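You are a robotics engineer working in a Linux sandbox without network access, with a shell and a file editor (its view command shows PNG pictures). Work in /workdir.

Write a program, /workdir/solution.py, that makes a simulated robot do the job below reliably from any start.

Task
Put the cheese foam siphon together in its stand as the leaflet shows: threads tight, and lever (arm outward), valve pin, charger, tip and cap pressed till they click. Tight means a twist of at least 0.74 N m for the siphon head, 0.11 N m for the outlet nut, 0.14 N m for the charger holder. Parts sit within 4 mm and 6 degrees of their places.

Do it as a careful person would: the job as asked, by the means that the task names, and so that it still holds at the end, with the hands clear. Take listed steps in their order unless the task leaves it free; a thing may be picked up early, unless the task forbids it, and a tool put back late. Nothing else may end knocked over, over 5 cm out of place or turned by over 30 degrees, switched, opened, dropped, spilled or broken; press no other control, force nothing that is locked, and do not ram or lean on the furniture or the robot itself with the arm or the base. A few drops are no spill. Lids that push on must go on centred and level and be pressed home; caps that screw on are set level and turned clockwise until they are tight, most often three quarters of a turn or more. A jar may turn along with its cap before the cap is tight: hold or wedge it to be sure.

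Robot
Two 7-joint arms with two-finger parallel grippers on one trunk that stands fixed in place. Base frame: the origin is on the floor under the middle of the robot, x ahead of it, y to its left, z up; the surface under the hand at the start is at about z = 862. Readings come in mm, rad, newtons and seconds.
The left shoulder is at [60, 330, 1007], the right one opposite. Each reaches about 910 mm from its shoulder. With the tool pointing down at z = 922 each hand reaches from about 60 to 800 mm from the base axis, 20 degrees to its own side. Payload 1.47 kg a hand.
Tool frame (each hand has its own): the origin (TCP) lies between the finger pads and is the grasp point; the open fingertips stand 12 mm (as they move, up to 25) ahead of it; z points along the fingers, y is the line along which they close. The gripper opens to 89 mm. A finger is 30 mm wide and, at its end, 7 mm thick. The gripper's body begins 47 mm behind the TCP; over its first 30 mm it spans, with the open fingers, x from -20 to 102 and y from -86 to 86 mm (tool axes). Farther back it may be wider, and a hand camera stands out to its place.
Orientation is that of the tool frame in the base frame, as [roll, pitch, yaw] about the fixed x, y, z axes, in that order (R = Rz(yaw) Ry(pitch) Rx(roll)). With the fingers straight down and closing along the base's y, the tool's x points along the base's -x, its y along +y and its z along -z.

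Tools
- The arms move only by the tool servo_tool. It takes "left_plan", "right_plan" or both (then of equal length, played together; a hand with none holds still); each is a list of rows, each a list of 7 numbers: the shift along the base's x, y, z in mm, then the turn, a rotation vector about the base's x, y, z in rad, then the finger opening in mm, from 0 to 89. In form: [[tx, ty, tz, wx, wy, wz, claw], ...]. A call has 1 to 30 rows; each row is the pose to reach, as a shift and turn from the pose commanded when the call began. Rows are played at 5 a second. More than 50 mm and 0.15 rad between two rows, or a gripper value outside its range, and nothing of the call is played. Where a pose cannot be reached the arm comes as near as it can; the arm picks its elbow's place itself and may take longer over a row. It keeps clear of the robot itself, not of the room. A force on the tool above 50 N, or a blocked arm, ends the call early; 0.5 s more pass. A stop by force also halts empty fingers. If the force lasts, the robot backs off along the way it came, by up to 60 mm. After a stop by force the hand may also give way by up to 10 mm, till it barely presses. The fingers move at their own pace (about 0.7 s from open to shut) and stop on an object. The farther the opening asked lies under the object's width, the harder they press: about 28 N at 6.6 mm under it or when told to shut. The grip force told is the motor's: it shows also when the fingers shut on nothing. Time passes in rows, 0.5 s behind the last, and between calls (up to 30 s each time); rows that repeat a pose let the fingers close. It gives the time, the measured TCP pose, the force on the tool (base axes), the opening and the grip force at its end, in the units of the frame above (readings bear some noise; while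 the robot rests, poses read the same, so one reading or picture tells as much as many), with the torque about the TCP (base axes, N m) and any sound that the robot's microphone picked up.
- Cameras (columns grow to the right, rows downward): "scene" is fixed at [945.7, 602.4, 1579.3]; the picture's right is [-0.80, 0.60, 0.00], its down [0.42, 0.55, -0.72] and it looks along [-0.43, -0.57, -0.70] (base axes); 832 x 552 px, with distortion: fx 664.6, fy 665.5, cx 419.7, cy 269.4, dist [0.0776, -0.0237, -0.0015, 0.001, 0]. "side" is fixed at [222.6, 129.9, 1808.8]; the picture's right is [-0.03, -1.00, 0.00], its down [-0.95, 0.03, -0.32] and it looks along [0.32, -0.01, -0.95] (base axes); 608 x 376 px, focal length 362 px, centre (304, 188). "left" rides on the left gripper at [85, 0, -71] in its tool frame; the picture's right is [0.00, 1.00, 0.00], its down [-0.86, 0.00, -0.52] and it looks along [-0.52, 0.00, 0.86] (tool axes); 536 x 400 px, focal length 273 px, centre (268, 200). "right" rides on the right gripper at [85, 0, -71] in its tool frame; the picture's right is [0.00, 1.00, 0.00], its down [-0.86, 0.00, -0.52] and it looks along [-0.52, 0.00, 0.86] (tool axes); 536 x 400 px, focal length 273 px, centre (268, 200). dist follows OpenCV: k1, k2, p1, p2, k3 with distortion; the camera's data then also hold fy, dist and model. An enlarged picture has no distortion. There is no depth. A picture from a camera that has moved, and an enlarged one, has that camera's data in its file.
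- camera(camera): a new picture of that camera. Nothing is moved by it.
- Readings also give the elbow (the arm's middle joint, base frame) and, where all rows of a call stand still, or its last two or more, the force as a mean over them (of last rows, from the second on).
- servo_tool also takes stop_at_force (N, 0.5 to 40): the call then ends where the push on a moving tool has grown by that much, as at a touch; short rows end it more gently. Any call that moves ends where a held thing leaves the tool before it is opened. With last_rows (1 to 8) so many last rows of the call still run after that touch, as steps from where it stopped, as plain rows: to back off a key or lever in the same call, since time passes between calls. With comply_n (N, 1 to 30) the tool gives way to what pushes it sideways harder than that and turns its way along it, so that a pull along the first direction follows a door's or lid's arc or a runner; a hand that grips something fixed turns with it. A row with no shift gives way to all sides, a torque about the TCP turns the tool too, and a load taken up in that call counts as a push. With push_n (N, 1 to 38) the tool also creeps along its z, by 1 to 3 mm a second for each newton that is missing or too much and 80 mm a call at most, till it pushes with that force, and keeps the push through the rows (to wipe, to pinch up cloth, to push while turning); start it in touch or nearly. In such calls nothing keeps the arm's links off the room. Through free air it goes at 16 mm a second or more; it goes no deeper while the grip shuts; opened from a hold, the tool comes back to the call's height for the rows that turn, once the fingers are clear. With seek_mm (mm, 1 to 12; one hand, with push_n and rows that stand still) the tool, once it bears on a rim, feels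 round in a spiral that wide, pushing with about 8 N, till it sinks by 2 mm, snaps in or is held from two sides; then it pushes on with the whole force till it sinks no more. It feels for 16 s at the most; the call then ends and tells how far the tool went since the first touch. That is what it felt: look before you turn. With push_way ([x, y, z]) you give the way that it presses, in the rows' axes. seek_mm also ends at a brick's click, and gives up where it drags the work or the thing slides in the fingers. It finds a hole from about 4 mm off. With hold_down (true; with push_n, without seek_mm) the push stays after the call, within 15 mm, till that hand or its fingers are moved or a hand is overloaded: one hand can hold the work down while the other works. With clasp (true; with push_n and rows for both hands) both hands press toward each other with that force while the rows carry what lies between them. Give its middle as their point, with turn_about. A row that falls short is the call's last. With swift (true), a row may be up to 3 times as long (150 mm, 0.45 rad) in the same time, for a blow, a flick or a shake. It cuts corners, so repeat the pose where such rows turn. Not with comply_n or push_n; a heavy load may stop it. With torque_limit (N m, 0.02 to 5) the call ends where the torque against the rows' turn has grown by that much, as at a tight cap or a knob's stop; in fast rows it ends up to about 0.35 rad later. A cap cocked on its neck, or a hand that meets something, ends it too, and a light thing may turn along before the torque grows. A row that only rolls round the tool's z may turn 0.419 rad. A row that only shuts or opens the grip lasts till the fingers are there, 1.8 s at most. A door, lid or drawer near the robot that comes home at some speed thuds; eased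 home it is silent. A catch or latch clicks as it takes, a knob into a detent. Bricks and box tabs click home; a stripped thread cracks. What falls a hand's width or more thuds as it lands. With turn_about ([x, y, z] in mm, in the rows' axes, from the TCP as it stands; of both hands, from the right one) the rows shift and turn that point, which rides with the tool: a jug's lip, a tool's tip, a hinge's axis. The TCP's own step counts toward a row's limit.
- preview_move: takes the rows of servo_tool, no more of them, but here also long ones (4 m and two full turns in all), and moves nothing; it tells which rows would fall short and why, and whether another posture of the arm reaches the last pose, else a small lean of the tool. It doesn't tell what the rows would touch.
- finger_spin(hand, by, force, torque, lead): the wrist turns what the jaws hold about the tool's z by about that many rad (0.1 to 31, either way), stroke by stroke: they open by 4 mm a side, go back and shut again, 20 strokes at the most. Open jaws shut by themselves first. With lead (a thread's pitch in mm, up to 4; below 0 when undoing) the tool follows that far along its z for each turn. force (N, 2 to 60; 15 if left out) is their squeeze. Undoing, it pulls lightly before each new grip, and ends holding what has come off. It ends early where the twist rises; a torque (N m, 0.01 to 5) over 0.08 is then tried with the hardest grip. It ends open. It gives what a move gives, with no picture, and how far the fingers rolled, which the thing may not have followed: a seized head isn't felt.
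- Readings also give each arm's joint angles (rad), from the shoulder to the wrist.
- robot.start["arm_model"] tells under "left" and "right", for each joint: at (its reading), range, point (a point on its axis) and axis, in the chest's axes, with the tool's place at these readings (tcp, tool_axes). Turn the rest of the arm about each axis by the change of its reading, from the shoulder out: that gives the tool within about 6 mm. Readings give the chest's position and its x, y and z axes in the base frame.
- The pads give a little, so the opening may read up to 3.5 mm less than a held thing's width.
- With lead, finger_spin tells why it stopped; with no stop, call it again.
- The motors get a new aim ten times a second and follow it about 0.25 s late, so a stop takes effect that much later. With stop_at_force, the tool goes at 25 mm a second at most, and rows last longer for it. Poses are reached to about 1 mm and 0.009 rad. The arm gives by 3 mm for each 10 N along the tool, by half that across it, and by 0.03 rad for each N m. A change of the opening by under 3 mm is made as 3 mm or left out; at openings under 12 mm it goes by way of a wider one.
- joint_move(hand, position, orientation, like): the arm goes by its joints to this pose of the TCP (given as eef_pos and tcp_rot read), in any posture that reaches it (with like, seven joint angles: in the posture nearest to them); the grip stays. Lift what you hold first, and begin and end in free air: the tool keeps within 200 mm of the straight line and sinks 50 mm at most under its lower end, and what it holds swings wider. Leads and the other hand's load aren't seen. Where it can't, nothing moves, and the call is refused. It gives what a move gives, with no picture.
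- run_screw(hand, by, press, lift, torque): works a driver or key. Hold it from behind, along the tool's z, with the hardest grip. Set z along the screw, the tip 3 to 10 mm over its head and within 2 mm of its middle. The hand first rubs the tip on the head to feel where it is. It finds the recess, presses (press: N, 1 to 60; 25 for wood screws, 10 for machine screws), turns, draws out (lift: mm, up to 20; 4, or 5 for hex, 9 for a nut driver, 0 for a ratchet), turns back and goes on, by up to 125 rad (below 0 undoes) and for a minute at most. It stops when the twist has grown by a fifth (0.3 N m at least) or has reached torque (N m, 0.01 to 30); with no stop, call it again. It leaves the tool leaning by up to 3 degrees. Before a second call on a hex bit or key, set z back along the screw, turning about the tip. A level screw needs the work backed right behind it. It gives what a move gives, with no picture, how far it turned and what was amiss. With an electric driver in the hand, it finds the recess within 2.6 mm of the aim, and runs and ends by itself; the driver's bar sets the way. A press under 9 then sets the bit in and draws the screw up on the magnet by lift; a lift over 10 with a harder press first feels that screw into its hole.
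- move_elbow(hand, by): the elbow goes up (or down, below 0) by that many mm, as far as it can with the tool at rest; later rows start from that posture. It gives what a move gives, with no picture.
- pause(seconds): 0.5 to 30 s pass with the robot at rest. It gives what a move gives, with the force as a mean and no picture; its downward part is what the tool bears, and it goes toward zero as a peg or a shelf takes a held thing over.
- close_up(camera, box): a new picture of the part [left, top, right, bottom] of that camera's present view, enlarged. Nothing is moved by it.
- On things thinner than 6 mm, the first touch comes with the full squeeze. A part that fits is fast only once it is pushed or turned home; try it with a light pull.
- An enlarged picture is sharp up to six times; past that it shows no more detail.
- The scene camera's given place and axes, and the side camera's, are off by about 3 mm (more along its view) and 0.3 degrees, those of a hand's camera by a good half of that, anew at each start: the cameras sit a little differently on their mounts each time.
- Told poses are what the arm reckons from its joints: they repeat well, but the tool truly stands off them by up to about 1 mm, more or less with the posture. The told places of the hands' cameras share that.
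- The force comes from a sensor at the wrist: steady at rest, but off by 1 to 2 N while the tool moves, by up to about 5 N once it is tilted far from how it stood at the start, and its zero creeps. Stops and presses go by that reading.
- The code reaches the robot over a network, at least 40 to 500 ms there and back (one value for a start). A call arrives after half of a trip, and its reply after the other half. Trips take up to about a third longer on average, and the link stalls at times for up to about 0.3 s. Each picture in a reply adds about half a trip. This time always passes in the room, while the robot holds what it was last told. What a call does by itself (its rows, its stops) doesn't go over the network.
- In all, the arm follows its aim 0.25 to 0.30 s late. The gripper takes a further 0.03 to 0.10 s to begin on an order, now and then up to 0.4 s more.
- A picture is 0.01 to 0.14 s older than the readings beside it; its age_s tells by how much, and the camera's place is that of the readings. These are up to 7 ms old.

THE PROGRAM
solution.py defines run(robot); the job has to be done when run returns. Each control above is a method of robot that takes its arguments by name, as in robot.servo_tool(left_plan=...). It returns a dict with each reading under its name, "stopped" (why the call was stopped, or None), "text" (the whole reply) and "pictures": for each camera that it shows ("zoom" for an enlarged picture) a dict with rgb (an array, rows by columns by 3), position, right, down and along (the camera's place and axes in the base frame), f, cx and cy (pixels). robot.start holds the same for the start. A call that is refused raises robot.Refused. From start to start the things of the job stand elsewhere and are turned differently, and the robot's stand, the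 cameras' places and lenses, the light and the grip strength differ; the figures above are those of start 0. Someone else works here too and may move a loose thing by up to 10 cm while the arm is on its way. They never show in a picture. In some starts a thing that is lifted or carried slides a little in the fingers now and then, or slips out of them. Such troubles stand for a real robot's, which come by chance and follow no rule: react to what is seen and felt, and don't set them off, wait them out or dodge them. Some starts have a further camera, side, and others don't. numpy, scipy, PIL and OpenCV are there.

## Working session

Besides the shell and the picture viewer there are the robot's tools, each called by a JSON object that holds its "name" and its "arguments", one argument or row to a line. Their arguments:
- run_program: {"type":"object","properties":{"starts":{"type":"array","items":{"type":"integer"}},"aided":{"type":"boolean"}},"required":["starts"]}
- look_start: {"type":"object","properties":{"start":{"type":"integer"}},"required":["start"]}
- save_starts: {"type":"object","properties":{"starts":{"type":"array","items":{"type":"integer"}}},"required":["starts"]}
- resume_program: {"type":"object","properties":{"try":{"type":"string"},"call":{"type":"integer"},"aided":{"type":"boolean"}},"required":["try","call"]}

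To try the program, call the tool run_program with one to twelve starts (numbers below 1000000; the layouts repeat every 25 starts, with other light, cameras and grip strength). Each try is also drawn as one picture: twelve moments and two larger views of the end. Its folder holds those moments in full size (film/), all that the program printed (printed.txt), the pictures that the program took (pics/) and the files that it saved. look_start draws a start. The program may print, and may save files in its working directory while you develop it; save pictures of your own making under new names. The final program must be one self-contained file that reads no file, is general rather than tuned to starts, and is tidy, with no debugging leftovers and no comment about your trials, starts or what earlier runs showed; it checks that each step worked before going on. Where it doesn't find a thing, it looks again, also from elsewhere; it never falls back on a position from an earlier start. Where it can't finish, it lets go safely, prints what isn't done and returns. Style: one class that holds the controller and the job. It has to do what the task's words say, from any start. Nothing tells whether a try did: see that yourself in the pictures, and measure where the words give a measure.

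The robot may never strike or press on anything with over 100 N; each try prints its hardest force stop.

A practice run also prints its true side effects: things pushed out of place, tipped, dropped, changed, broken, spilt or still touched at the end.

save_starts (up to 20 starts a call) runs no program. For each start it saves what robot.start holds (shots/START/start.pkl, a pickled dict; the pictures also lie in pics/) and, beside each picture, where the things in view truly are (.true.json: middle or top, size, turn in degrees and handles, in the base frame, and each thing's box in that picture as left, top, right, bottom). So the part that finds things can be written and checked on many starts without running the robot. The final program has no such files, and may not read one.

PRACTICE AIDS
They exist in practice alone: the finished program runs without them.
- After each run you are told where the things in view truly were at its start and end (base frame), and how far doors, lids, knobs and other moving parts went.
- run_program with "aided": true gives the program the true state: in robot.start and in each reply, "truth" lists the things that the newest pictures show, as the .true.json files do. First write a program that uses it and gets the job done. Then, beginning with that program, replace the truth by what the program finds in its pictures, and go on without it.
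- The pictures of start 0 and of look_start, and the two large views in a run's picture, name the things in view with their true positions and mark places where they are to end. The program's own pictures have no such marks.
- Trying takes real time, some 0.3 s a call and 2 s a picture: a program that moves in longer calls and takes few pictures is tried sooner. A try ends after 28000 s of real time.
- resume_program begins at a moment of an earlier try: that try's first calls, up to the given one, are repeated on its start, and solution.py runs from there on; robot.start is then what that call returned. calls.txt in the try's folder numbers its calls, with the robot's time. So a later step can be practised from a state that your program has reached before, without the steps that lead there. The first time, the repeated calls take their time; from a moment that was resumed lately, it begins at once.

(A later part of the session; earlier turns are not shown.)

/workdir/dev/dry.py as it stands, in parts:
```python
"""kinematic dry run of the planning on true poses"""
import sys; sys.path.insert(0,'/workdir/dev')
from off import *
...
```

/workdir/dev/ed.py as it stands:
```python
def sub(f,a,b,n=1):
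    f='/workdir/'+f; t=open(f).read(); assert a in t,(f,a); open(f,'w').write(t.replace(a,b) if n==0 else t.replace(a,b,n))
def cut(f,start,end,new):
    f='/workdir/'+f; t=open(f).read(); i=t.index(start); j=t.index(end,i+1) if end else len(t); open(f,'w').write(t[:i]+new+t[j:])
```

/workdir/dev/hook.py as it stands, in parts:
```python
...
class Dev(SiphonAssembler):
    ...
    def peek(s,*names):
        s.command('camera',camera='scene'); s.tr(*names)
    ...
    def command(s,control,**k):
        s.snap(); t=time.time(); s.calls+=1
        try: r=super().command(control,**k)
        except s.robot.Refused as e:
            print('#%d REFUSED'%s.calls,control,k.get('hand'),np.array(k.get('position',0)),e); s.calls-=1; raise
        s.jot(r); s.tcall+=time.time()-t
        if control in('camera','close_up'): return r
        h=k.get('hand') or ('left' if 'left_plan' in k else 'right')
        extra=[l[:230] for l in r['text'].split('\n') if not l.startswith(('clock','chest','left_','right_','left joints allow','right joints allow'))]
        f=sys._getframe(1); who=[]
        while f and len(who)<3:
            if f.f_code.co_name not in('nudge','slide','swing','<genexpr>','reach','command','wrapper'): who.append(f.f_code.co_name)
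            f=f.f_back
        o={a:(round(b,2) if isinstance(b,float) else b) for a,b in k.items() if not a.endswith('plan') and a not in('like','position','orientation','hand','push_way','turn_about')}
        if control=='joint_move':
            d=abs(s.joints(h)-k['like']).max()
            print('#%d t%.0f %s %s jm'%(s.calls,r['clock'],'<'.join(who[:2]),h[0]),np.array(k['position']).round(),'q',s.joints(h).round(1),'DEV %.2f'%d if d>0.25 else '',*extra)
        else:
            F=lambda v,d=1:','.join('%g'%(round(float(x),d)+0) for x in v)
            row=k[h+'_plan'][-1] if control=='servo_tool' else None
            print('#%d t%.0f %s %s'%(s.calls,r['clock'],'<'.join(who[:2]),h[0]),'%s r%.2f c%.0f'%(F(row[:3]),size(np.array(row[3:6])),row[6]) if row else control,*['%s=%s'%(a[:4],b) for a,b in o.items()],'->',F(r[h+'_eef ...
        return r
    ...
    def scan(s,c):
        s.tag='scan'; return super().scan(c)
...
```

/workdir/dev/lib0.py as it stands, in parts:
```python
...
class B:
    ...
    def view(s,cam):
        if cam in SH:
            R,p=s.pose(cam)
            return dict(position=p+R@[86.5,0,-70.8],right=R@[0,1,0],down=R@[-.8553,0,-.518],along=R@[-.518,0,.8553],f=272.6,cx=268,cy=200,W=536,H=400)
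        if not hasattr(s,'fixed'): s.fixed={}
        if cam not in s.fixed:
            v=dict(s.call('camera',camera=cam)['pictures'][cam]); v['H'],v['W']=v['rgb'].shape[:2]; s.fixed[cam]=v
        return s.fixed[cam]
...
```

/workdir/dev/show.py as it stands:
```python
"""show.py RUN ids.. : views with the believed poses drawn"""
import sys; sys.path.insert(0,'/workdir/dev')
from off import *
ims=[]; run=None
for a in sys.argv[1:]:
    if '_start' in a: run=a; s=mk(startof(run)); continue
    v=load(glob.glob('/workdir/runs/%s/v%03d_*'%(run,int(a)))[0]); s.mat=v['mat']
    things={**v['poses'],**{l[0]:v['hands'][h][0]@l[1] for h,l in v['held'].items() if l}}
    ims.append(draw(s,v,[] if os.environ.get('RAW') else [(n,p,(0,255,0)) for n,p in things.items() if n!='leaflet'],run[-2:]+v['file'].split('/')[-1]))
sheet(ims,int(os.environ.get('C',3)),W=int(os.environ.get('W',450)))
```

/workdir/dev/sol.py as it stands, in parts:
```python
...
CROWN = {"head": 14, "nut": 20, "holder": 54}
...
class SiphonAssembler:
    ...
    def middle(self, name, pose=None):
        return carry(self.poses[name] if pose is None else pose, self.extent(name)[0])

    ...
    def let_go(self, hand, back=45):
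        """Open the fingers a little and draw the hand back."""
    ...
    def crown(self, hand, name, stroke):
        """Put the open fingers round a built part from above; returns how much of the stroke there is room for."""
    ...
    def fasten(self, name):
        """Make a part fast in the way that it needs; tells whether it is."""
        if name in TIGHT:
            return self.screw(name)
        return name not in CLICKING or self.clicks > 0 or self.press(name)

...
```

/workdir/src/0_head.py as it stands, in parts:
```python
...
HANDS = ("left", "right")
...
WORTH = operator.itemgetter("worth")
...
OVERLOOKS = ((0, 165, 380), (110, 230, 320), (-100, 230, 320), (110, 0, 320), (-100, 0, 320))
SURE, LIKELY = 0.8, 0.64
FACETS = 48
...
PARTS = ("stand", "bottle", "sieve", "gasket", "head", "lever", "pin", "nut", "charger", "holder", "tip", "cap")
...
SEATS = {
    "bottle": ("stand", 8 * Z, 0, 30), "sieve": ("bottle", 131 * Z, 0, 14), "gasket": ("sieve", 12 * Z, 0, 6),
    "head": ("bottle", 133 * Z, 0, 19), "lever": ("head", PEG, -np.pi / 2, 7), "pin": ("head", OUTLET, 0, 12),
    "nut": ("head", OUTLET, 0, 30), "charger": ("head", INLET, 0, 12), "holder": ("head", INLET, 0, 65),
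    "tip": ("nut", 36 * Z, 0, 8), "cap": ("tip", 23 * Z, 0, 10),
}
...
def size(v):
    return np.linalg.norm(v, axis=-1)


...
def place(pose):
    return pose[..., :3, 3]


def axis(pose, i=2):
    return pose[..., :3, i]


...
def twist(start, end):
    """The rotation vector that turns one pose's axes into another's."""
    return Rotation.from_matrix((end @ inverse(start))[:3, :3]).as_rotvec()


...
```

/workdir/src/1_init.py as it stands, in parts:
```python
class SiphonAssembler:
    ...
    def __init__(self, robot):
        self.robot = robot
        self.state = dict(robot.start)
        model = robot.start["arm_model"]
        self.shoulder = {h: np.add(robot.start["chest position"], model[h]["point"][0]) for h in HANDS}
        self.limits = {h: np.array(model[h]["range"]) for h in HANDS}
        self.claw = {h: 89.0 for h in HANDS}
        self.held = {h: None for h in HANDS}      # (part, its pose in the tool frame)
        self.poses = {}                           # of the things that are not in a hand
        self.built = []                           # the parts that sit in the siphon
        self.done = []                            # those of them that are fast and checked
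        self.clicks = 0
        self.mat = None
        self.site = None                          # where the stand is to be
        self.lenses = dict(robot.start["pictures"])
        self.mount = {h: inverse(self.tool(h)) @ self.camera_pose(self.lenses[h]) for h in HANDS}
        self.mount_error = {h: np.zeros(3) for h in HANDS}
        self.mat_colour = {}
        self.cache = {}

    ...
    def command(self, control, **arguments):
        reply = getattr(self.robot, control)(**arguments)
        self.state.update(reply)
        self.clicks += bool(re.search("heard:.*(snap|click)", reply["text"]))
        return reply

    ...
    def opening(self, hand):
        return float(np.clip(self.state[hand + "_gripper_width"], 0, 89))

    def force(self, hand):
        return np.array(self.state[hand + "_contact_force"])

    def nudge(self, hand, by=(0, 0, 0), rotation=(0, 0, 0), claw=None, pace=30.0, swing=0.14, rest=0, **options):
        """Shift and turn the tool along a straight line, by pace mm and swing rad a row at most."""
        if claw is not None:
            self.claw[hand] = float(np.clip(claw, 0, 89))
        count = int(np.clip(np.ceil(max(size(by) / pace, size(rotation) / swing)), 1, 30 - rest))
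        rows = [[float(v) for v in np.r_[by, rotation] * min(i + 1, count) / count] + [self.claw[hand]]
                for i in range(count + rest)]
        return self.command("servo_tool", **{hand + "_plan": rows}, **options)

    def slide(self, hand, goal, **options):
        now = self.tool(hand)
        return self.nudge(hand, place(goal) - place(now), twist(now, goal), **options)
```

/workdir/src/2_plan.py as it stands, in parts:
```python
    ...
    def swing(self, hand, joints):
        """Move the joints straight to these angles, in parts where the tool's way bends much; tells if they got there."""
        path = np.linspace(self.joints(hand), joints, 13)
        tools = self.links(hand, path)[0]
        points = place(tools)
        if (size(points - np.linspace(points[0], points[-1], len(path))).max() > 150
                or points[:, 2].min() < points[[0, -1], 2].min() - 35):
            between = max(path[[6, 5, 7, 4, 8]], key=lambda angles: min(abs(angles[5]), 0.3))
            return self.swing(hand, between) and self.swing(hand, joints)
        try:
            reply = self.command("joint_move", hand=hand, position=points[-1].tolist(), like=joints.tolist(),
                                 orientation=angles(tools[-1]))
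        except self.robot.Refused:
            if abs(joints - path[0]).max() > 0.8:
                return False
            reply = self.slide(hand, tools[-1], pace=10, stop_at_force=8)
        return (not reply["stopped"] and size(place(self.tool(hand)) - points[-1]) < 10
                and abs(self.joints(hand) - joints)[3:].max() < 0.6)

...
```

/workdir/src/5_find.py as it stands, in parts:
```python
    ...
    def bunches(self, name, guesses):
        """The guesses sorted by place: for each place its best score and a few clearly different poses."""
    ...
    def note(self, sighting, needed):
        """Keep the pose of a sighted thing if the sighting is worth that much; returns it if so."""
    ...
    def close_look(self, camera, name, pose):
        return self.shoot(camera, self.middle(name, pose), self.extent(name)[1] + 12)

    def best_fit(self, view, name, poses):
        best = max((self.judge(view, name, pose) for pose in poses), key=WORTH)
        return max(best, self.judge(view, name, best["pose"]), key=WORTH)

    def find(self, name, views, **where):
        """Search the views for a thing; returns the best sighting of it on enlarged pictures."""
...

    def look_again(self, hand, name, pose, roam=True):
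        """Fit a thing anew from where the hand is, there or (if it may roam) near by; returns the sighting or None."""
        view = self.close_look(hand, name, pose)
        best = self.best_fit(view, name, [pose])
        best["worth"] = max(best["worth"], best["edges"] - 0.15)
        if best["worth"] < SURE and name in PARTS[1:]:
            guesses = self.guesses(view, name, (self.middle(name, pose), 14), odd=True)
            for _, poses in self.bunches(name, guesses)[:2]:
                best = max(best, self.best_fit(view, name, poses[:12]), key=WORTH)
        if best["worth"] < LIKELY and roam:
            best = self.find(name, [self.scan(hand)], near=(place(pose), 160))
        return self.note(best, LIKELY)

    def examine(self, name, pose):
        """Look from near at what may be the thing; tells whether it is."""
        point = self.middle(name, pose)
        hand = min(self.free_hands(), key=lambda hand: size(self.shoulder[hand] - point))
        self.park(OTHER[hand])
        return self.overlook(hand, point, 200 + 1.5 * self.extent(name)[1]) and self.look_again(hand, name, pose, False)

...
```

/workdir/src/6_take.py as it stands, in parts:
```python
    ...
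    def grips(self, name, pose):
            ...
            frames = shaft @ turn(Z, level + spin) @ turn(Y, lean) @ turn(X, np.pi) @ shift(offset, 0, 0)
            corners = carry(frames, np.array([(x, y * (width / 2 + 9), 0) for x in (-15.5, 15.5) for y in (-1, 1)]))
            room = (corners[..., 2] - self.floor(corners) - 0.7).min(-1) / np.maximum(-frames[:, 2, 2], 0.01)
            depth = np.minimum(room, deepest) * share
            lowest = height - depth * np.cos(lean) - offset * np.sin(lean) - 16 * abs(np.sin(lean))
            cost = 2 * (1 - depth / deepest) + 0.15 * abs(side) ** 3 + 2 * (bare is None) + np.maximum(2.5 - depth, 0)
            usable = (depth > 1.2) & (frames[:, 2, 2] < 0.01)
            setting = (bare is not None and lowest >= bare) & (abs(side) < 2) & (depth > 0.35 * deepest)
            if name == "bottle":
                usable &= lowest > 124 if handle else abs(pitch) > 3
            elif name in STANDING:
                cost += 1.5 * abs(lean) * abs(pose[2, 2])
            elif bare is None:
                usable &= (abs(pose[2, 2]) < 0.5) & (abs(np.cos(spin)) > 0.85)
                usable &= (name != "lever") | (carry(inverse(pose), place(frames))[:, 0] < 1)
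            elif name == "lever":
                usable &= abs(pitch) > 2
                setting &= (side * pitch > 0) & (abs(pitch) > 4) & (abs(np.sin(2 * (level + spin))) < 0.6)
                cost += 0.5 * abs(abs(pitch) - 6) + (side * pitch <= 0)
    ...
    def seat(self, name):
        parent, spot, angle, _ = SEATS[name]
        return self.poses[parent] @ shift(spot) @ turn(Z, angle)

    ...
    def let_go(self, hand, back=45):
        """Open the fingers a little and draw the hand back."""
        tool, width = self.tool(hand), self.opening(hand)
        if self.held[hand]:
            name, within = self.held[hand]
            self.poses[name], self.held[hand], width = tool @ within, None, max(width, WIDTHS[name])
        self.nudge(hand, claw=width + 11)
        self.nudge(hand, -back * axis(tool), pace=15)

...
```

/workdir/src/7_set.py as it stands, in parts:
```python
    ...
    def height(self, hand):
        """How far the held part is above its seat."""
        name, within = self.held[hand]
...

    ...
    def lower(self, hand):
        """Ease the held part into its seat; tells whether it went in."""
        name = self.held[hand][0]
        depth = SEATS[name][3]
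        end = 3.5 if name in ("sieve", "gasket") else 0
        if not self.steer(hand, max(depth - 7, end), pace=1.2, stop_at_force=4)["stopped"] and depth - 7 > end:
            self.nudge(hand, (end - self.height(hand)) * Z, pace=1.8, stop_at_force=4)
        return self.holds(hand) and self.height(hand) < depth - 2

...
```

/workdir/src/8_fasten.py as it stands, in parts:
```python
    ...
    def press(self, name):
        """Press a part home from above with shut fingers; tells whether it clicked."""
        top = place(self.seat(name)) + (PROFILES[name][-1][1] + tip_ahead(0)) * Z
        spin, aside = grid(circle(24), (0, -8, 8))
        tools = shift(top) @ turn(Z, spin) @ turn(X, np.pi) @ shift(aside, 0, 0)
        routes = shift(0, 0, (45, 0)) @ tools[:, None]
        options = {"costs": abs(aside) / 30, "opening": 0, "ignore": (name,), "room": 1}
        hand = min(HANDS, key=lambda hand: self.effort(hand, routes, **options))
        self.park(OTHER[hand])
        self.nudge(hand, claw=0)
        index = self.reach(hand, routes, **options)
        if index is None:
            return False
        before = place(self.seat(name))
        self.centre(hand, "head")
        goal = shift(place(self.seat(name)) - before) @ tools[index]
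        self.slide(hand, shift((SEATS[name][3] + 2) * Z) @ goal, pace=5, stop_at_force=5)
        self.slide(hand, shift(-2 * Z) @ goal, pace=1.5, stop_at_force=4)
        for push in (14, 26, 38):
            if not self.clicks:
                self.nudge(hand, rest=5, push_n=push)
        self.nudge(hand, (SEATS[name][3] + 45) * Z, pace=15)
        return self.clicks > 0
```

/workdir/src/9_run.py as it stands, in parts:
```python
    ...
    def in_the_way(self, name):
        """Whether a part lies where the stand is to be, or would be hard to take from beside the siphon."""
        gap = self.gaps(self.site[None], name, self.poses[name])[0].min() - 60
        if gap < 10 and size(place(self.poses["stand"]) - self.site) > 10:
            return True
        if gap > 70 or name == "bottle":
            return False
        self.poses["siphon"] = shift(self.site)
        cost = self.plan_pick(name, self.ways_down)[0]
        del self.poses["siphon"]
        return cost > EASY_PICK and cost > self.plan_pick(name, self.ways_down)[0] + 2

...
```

```bash
cd /workdir; dev/span 018_start29 508 600 | grep -v "jm \|overlook" | head -48; python3 dev/show.py 018_start34 71 86 018_start29 $(grep -m2 -o "NOT seen tip v[0-9]*" runs/018_start29/printed.txt | grep -o '[0-9]*$' | head -1)
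```

```text
#510 pick<fetch l 0,0,0 r0.00 c35 -> 367,498,1157 F 0.6,0.2,0.8 w35.2 g0 (1s)
 seen tip v99 worth 0.89 score 0.64 shown 1.00 [ 542.1 -189. 872. ] err [-0.9 -1. 1. ] tilt 90/90
#514 pick<fetch l -4.4,-8.6,-29 r0.00 c35 -> 545.6,-180.1,914.9 F 0.8,0.3,0.7 w35.2 g0 (2s)
 NOT seen tip v102 worth 0.62 score 0.53 shown 1.00 [ 542.2 -188.8 872.1] err [-0.8 -0.8 1.1] tilt 90/90
 > pick tip False FAILED
 NOT seen tip v108 worth 1.16 score 0.84 shown 1.00 [ 541.8 -188.5 871.9] err [-1.2 -0.5 0.9] tilt 90/90
 seen tip v109 worth 1.14 score 0.82 shown 1.00 [ 542.1 -189.1 872.3] err [-0.9 -1.1 1.3] tilt 91/90
 > examine tip 
 > hunt True
 > plan_pick tip (2.54, 'left', 5112, 16)
#541 pick<fetch l 0,0,0 r0.00 c35 -> 367,497.4,1156.5 F 0.6,0.5,0.4 w34.8 g0 (1s)
 seen tip v110 worth 0.92 score 0.67 shown 1.00 [ 542.1 -188.7 872.1] err [-0.9 -0.7 1.1] tilt 90/90
#545 pick<fetch l -3.4,-8.4,-29.4 r0.00 c35 -> 545.2,-180.2,914.4 F 0.6,0.5,0.5 w34.8 g0 (2s)
 NOT seen tip v113 worth 0.58 score 0.51 shown 1.00 [ 542. -189. 872.2] err [-1. -1. 1.2] tilt 90/90
 > pick tip False FAILED
 NOT seen tip v119 worth 1.18 score 0.85 shown 1.00 [ 541.9 -188.7 872.2] err [-1.1 -0.7 1.2] tilt 90/90
 seen tip v120 worth 1.13 score 0.81 shown 1.00 [ 542.1 -188.8 872.5] err [-0.9 -0.8 1.5] tilt 91/90
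 > examine tip 
 > hunt True
 > plan_pick tip (2.53, 'left', 5112, 16)
#572 pick<fetch l 0,0,0 r0.00 c35 -> 367.6,498.2,1156.9 F 0.7,0.4,0.5 w34.8 g0 (1s)
 seen tip v121 worth 0.87 score 0.63 shown 1.00 [ 542.1 -188.7 872. ] err [-0.9 -0.7 1. ] tilt 90/90
#576 pick<fetch l -2.5,-7.3,-28.9 r0.00 c35 -> 546,-179.5,914.6 F 0.6,0.5,0.2 w34.8 g0 (1s)
 seen tip v122 worth 0.64 score 0.53 shown 1.00 [ 541.9 -188.8 872.3] err [-1.1 -0.8 1.3] tilt 90/90
#578 pick<fetch l -1.2,-1.5,-4.4 r0.01 c35 -> 545.5,-180.7,910.8 F 0.9,0.3,0.7 w34.8 g0 (1s)
#579 pick<fetch l -2.2,-4.4,-17 r0.00 c35 stop=6 -> 542.8,-185.3,894.3 F 0.6,0.6,0.7 w34.8 g0 (1s)
#580 pick<fetch l 0.2,-0.5,-3.4 r0.00 c35 stop=5 -> 542.4,-186,889.9 F 0.6,0.5,0.7 w34.8 g0 (1s)
#581 pick<fetch l 0,0,0 r0.00 c0 -> 543.1,-185.8,890.6 F 1.1,0.4,1.2 w18.8 g28 (2s)
#582 pick<fetch l 1.9,4.9,59.8 r0.00 c0 -> 545,-180.2,949.9 F 0.8,0.5,0.5 w18.8 g28 (3s)
 > pick tip True
 > fetch tip left
#586 steer<line_up l 0,0.1,-27.7 r0.00 c0 stop=5 -> 394.6,-15.1,1104.1 F 0.5,0.9,0.7 w18.8 g27 (4s)
 measure tip [123, 124, 125] score 0.56 part moved [-0.23 -0.8 -1.66] [-0. -0. 0.] siphon moved [ 0.25 0.08 -0.28] [-0.] offset [ 0.44 0.66 -18.77] [-0.01 0. 0. ] err [-0.5 -0.8 -0.2] tilt 0/0 err [-1.1 -0.9 0.5] tilt 1/0 [0.52 0.53 0.59] [0.44 0.85 0.8 ]
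#593 steer<line_up l 0.5,0.7,-7.9 r0.01 c0 stop=5 -> 395.7,-14.1,1097 F 0.4,0.8,0.9 w18.8 g28 (7s)
 > line_up tip True
#594 steer<lower l -0.7,-0.4,-10.3 r0.01 c0 stop=4 -> 395.1,-15.1,1092.2 F 0.5,0.7,1.7 w18.8 g28 (6s) touch
 > lower tip False FAILED
 truth tip [392.0, -34.0, 1094.0] yaw 79.0 tilt 0 [1078.0, 1111.0]
#596 set_in<install l 0,0,10 r0.00 c0 -> 394.3,-15,1101.9 F 0.5,0.6,0.8 w18.8 g28 (3s)
#597 steer<line_up l 0.7,0.5,3.8 r0.00 c0 stop=5 -> 395.4,-14.8,1106.3 F 0.3,0.5,0.6 w18.8 g28 (3s)
```

View /workdir/tmp/m.jpg

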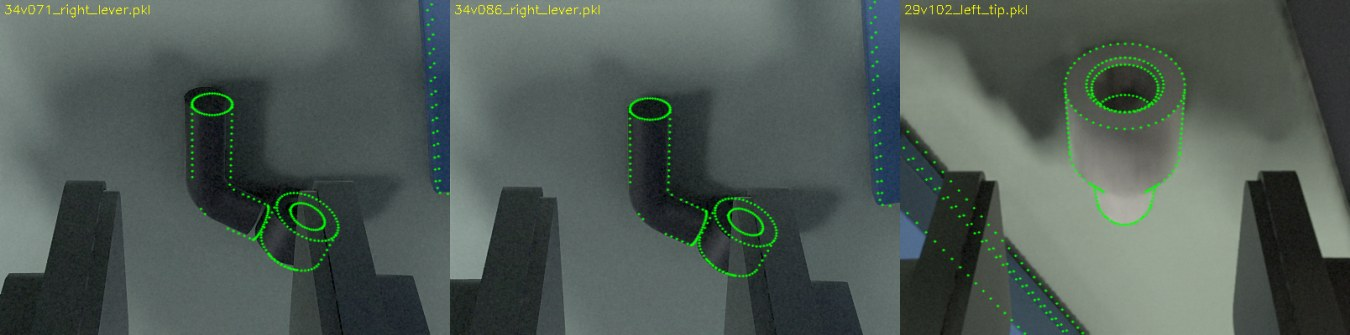

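```bash
cd /workdir; sed -n 412,415p runs/018_start35/calls.txt | cut -c1-200; python3 - <<'EOF'
import sys; sys.path.insert(0,'/workdir/dev')
from ed import *
sub('src/0_head.py','SURE, LIKELY = 0.8, 0.64','SURE, LIKELY, POSSIBLE = 0.8, 0.64, 0.44')
cut('src/5_find.py','        view = self.close_look(hand, name, pose)\n        best = self.best_fit(view, name, [pose])','    def examine','''        view = self.close_look(hand, name, pose)
        best = self.best_fit(view, name, [pose])
        best["worth"] = max(best["worth"], best["edges"] - 0.15)
        if best["worth"] < SURE and name in PARTS[1:]:
            guesses = self.guesses(view, name, (self.middle(name, pose), 14), odd=True)
            for _, poses in self.bunches(name, guesses)[:2]:
                best = max(best, self.best_fit(view, name, poses[:12]), key=WORTH)
        if best["worth"] >= LIKELY or name not in self.poses:
            return self.note(best, LIKELY)
        across = np.cross(self.middle(name, best["pose"]) - self.middle(name), axis(view["pose"]))
        stayed = size(across) < 4 and size(twist(pose, best["pose"])) < 0.2
        return (stayed and self.note(best, POSSIBLE)
                or self.note(self.find(name, [self.scan(hand)], near=(place(pose), 160)), LIKELY))

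''')
sub('src/5_find.py','''    def look_again(self, hand, name, pose, roam=True):
        """Fit a thing anew from where the hand is, there or (if it may roam) near by; returns the sighting or None."""''','''    def look_again(self, hand, name, pose):
        """Fit a thing anew from where the hand is, there or (if it was known) near by; returns the sighting or None."""''')
sub('src/5_find.py','self.look_again(hand, name, pose, False)','self.look_again(hand, name, pose)')
sub('src/7_set.py','self.height(hand) < depth - 2','self.height(hand) < max(depth - 2, end + 2)')
sub('src/1_init.py','''        self.held = {h: None for h in HANDS} ''','''        self.aimed = {h: place(self.tool(h)) for h in HANDS}
        self.held = {h: None for h in HANDS} ''')
sub('src/1_init.py','''        return self.command("servo_tool", **{hand + "_plan": rows}, **options)
''','''        reply = self.command("servo_tool", **{hand + "_plan": rows}, **options)
        self.aimed[hand] = place(self.tool(hand)) if reply["stopped"] else self.aimed[hand] + by
        return reply
''')
sub('src/2_plan.py','''            reply = self.slide(hand, tools[-1], pace=10, stop_at_force=8)
''','''            reply = self.slide(hand, tools[-1], pace=10, stop_at_force=8)
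        self.aimed[hand] = place(self.tool(hand))
''')
sub('src/6_take.py','''        """Open the fingers a little and draw the hand back."""
        tool, width = self.tool(hand), self.opening(hand)
''','''        """Stop pushing, open the fingers a little and draw the hand back."""
        if size(place(self.tool(hand)) - self.aimed[hand]) > 2:
            self.nudge(hand, place(self.tool(hand)) - self.aimed[hand], pace=4)
        tool, width = self.tool(hand), self.opening(hand)
''')
sub('src/8_fasten.py','''        self.nudge(hand, (SEATS[name][3] + 45) * Z, pace=15)
        return self.clicks > 0
''','''        home = self.clicks > 0 or (self.force(hand)[2] > 35 and self.tool(hand)[2, 3] < goal[2, 3] + 1.5)
        self.nudge(hand, (SEATS[name][3] + 35 + 0.7 * self.force(hand)[2]) * Z, pace=15)
        return home
''')
sub('src/8_fasten.py','tells whether it clicked."""','tells whether it clicked, or bears the hardest push on its seat."""')
sub('src/9_run.py','''        if gap > 70 or name == "bottle":
            return False
''','''        if name == "bottle":
            return False
''')
EOF
dev/mk e7; cat dev/dryall; time dev/dryall 17 6
```

```text
412 649.4 s servo_tool
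413 649.6 s camera
414 651.5 s servo_tool
415 653.5 s servo_tool
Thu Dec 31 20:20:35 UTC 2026
#!/bin/bash
cd /workdir; dev/mk >/dev/null; export OMP_NUM_THREADS=1 OPENBLAS_NUM_THREADS=1
echo "$@" | xargs -n1 -P2 python3 dev/dry.py > tmp/dry.txt 2>&1
grep -v '^The siphon' tmp/dry.txt | sed 's/| [a-z]* [lr][012]\.[0-9]\/[-0-9]* /./g' | cut -c1-420
Not fitted: charger, holder, tip, cap
6 .......| cha -inf/0! ~cha -inf/0! FAIL-make_room calls 222 61s
17 ~lev r7.4/45 ~hol r2.6/90 ~sta l0.7/0 [445. -75.] ...........calls 402 75s
real	1m15.213s
user	2m7.660s
sys	0m6.791s
```

```bash
cd /workdir; python3 - <<'EOF'
import sys; sys.path.insert(0,'/workdir/dev')
from ed import *
sub('dev/hook.py',"        if control in('camera','close_up'): return r\n","""        if control in('camera','close_up'):
            if 'heard' in r['text']: print('#%d'%s.calls,control,re.findall('heard.*',r['text']))
            return r
""")
sub('dev/hook.py',"    sc=[]\n","""    def fasten(s,name):
        ok=super().fasten(name)
        if name=='charger' and not s.clicks:
            h=min(HANDS,key=lambda h:size(place(s.tool(h)-s.poses[name]))); CROWN['charger']=48
            if s.crown(h,name,0.1):
                s.nudge(h,claw=0); s.nudge(h,4*Z,pace=1); print('PULLTEST FAILED?',s.force(h)); s.peek('charger','head'); s.nudge(h,-4*Z,pace=1); s.let_go(h)
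        return ok
    sc=[]
""")
EOF
dev/mk e7; rm -rf runs/00[1-5]* runs/00[89]*; du -sh runs
```

```text
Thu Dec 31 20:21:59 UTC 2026
1.3G	runs
```

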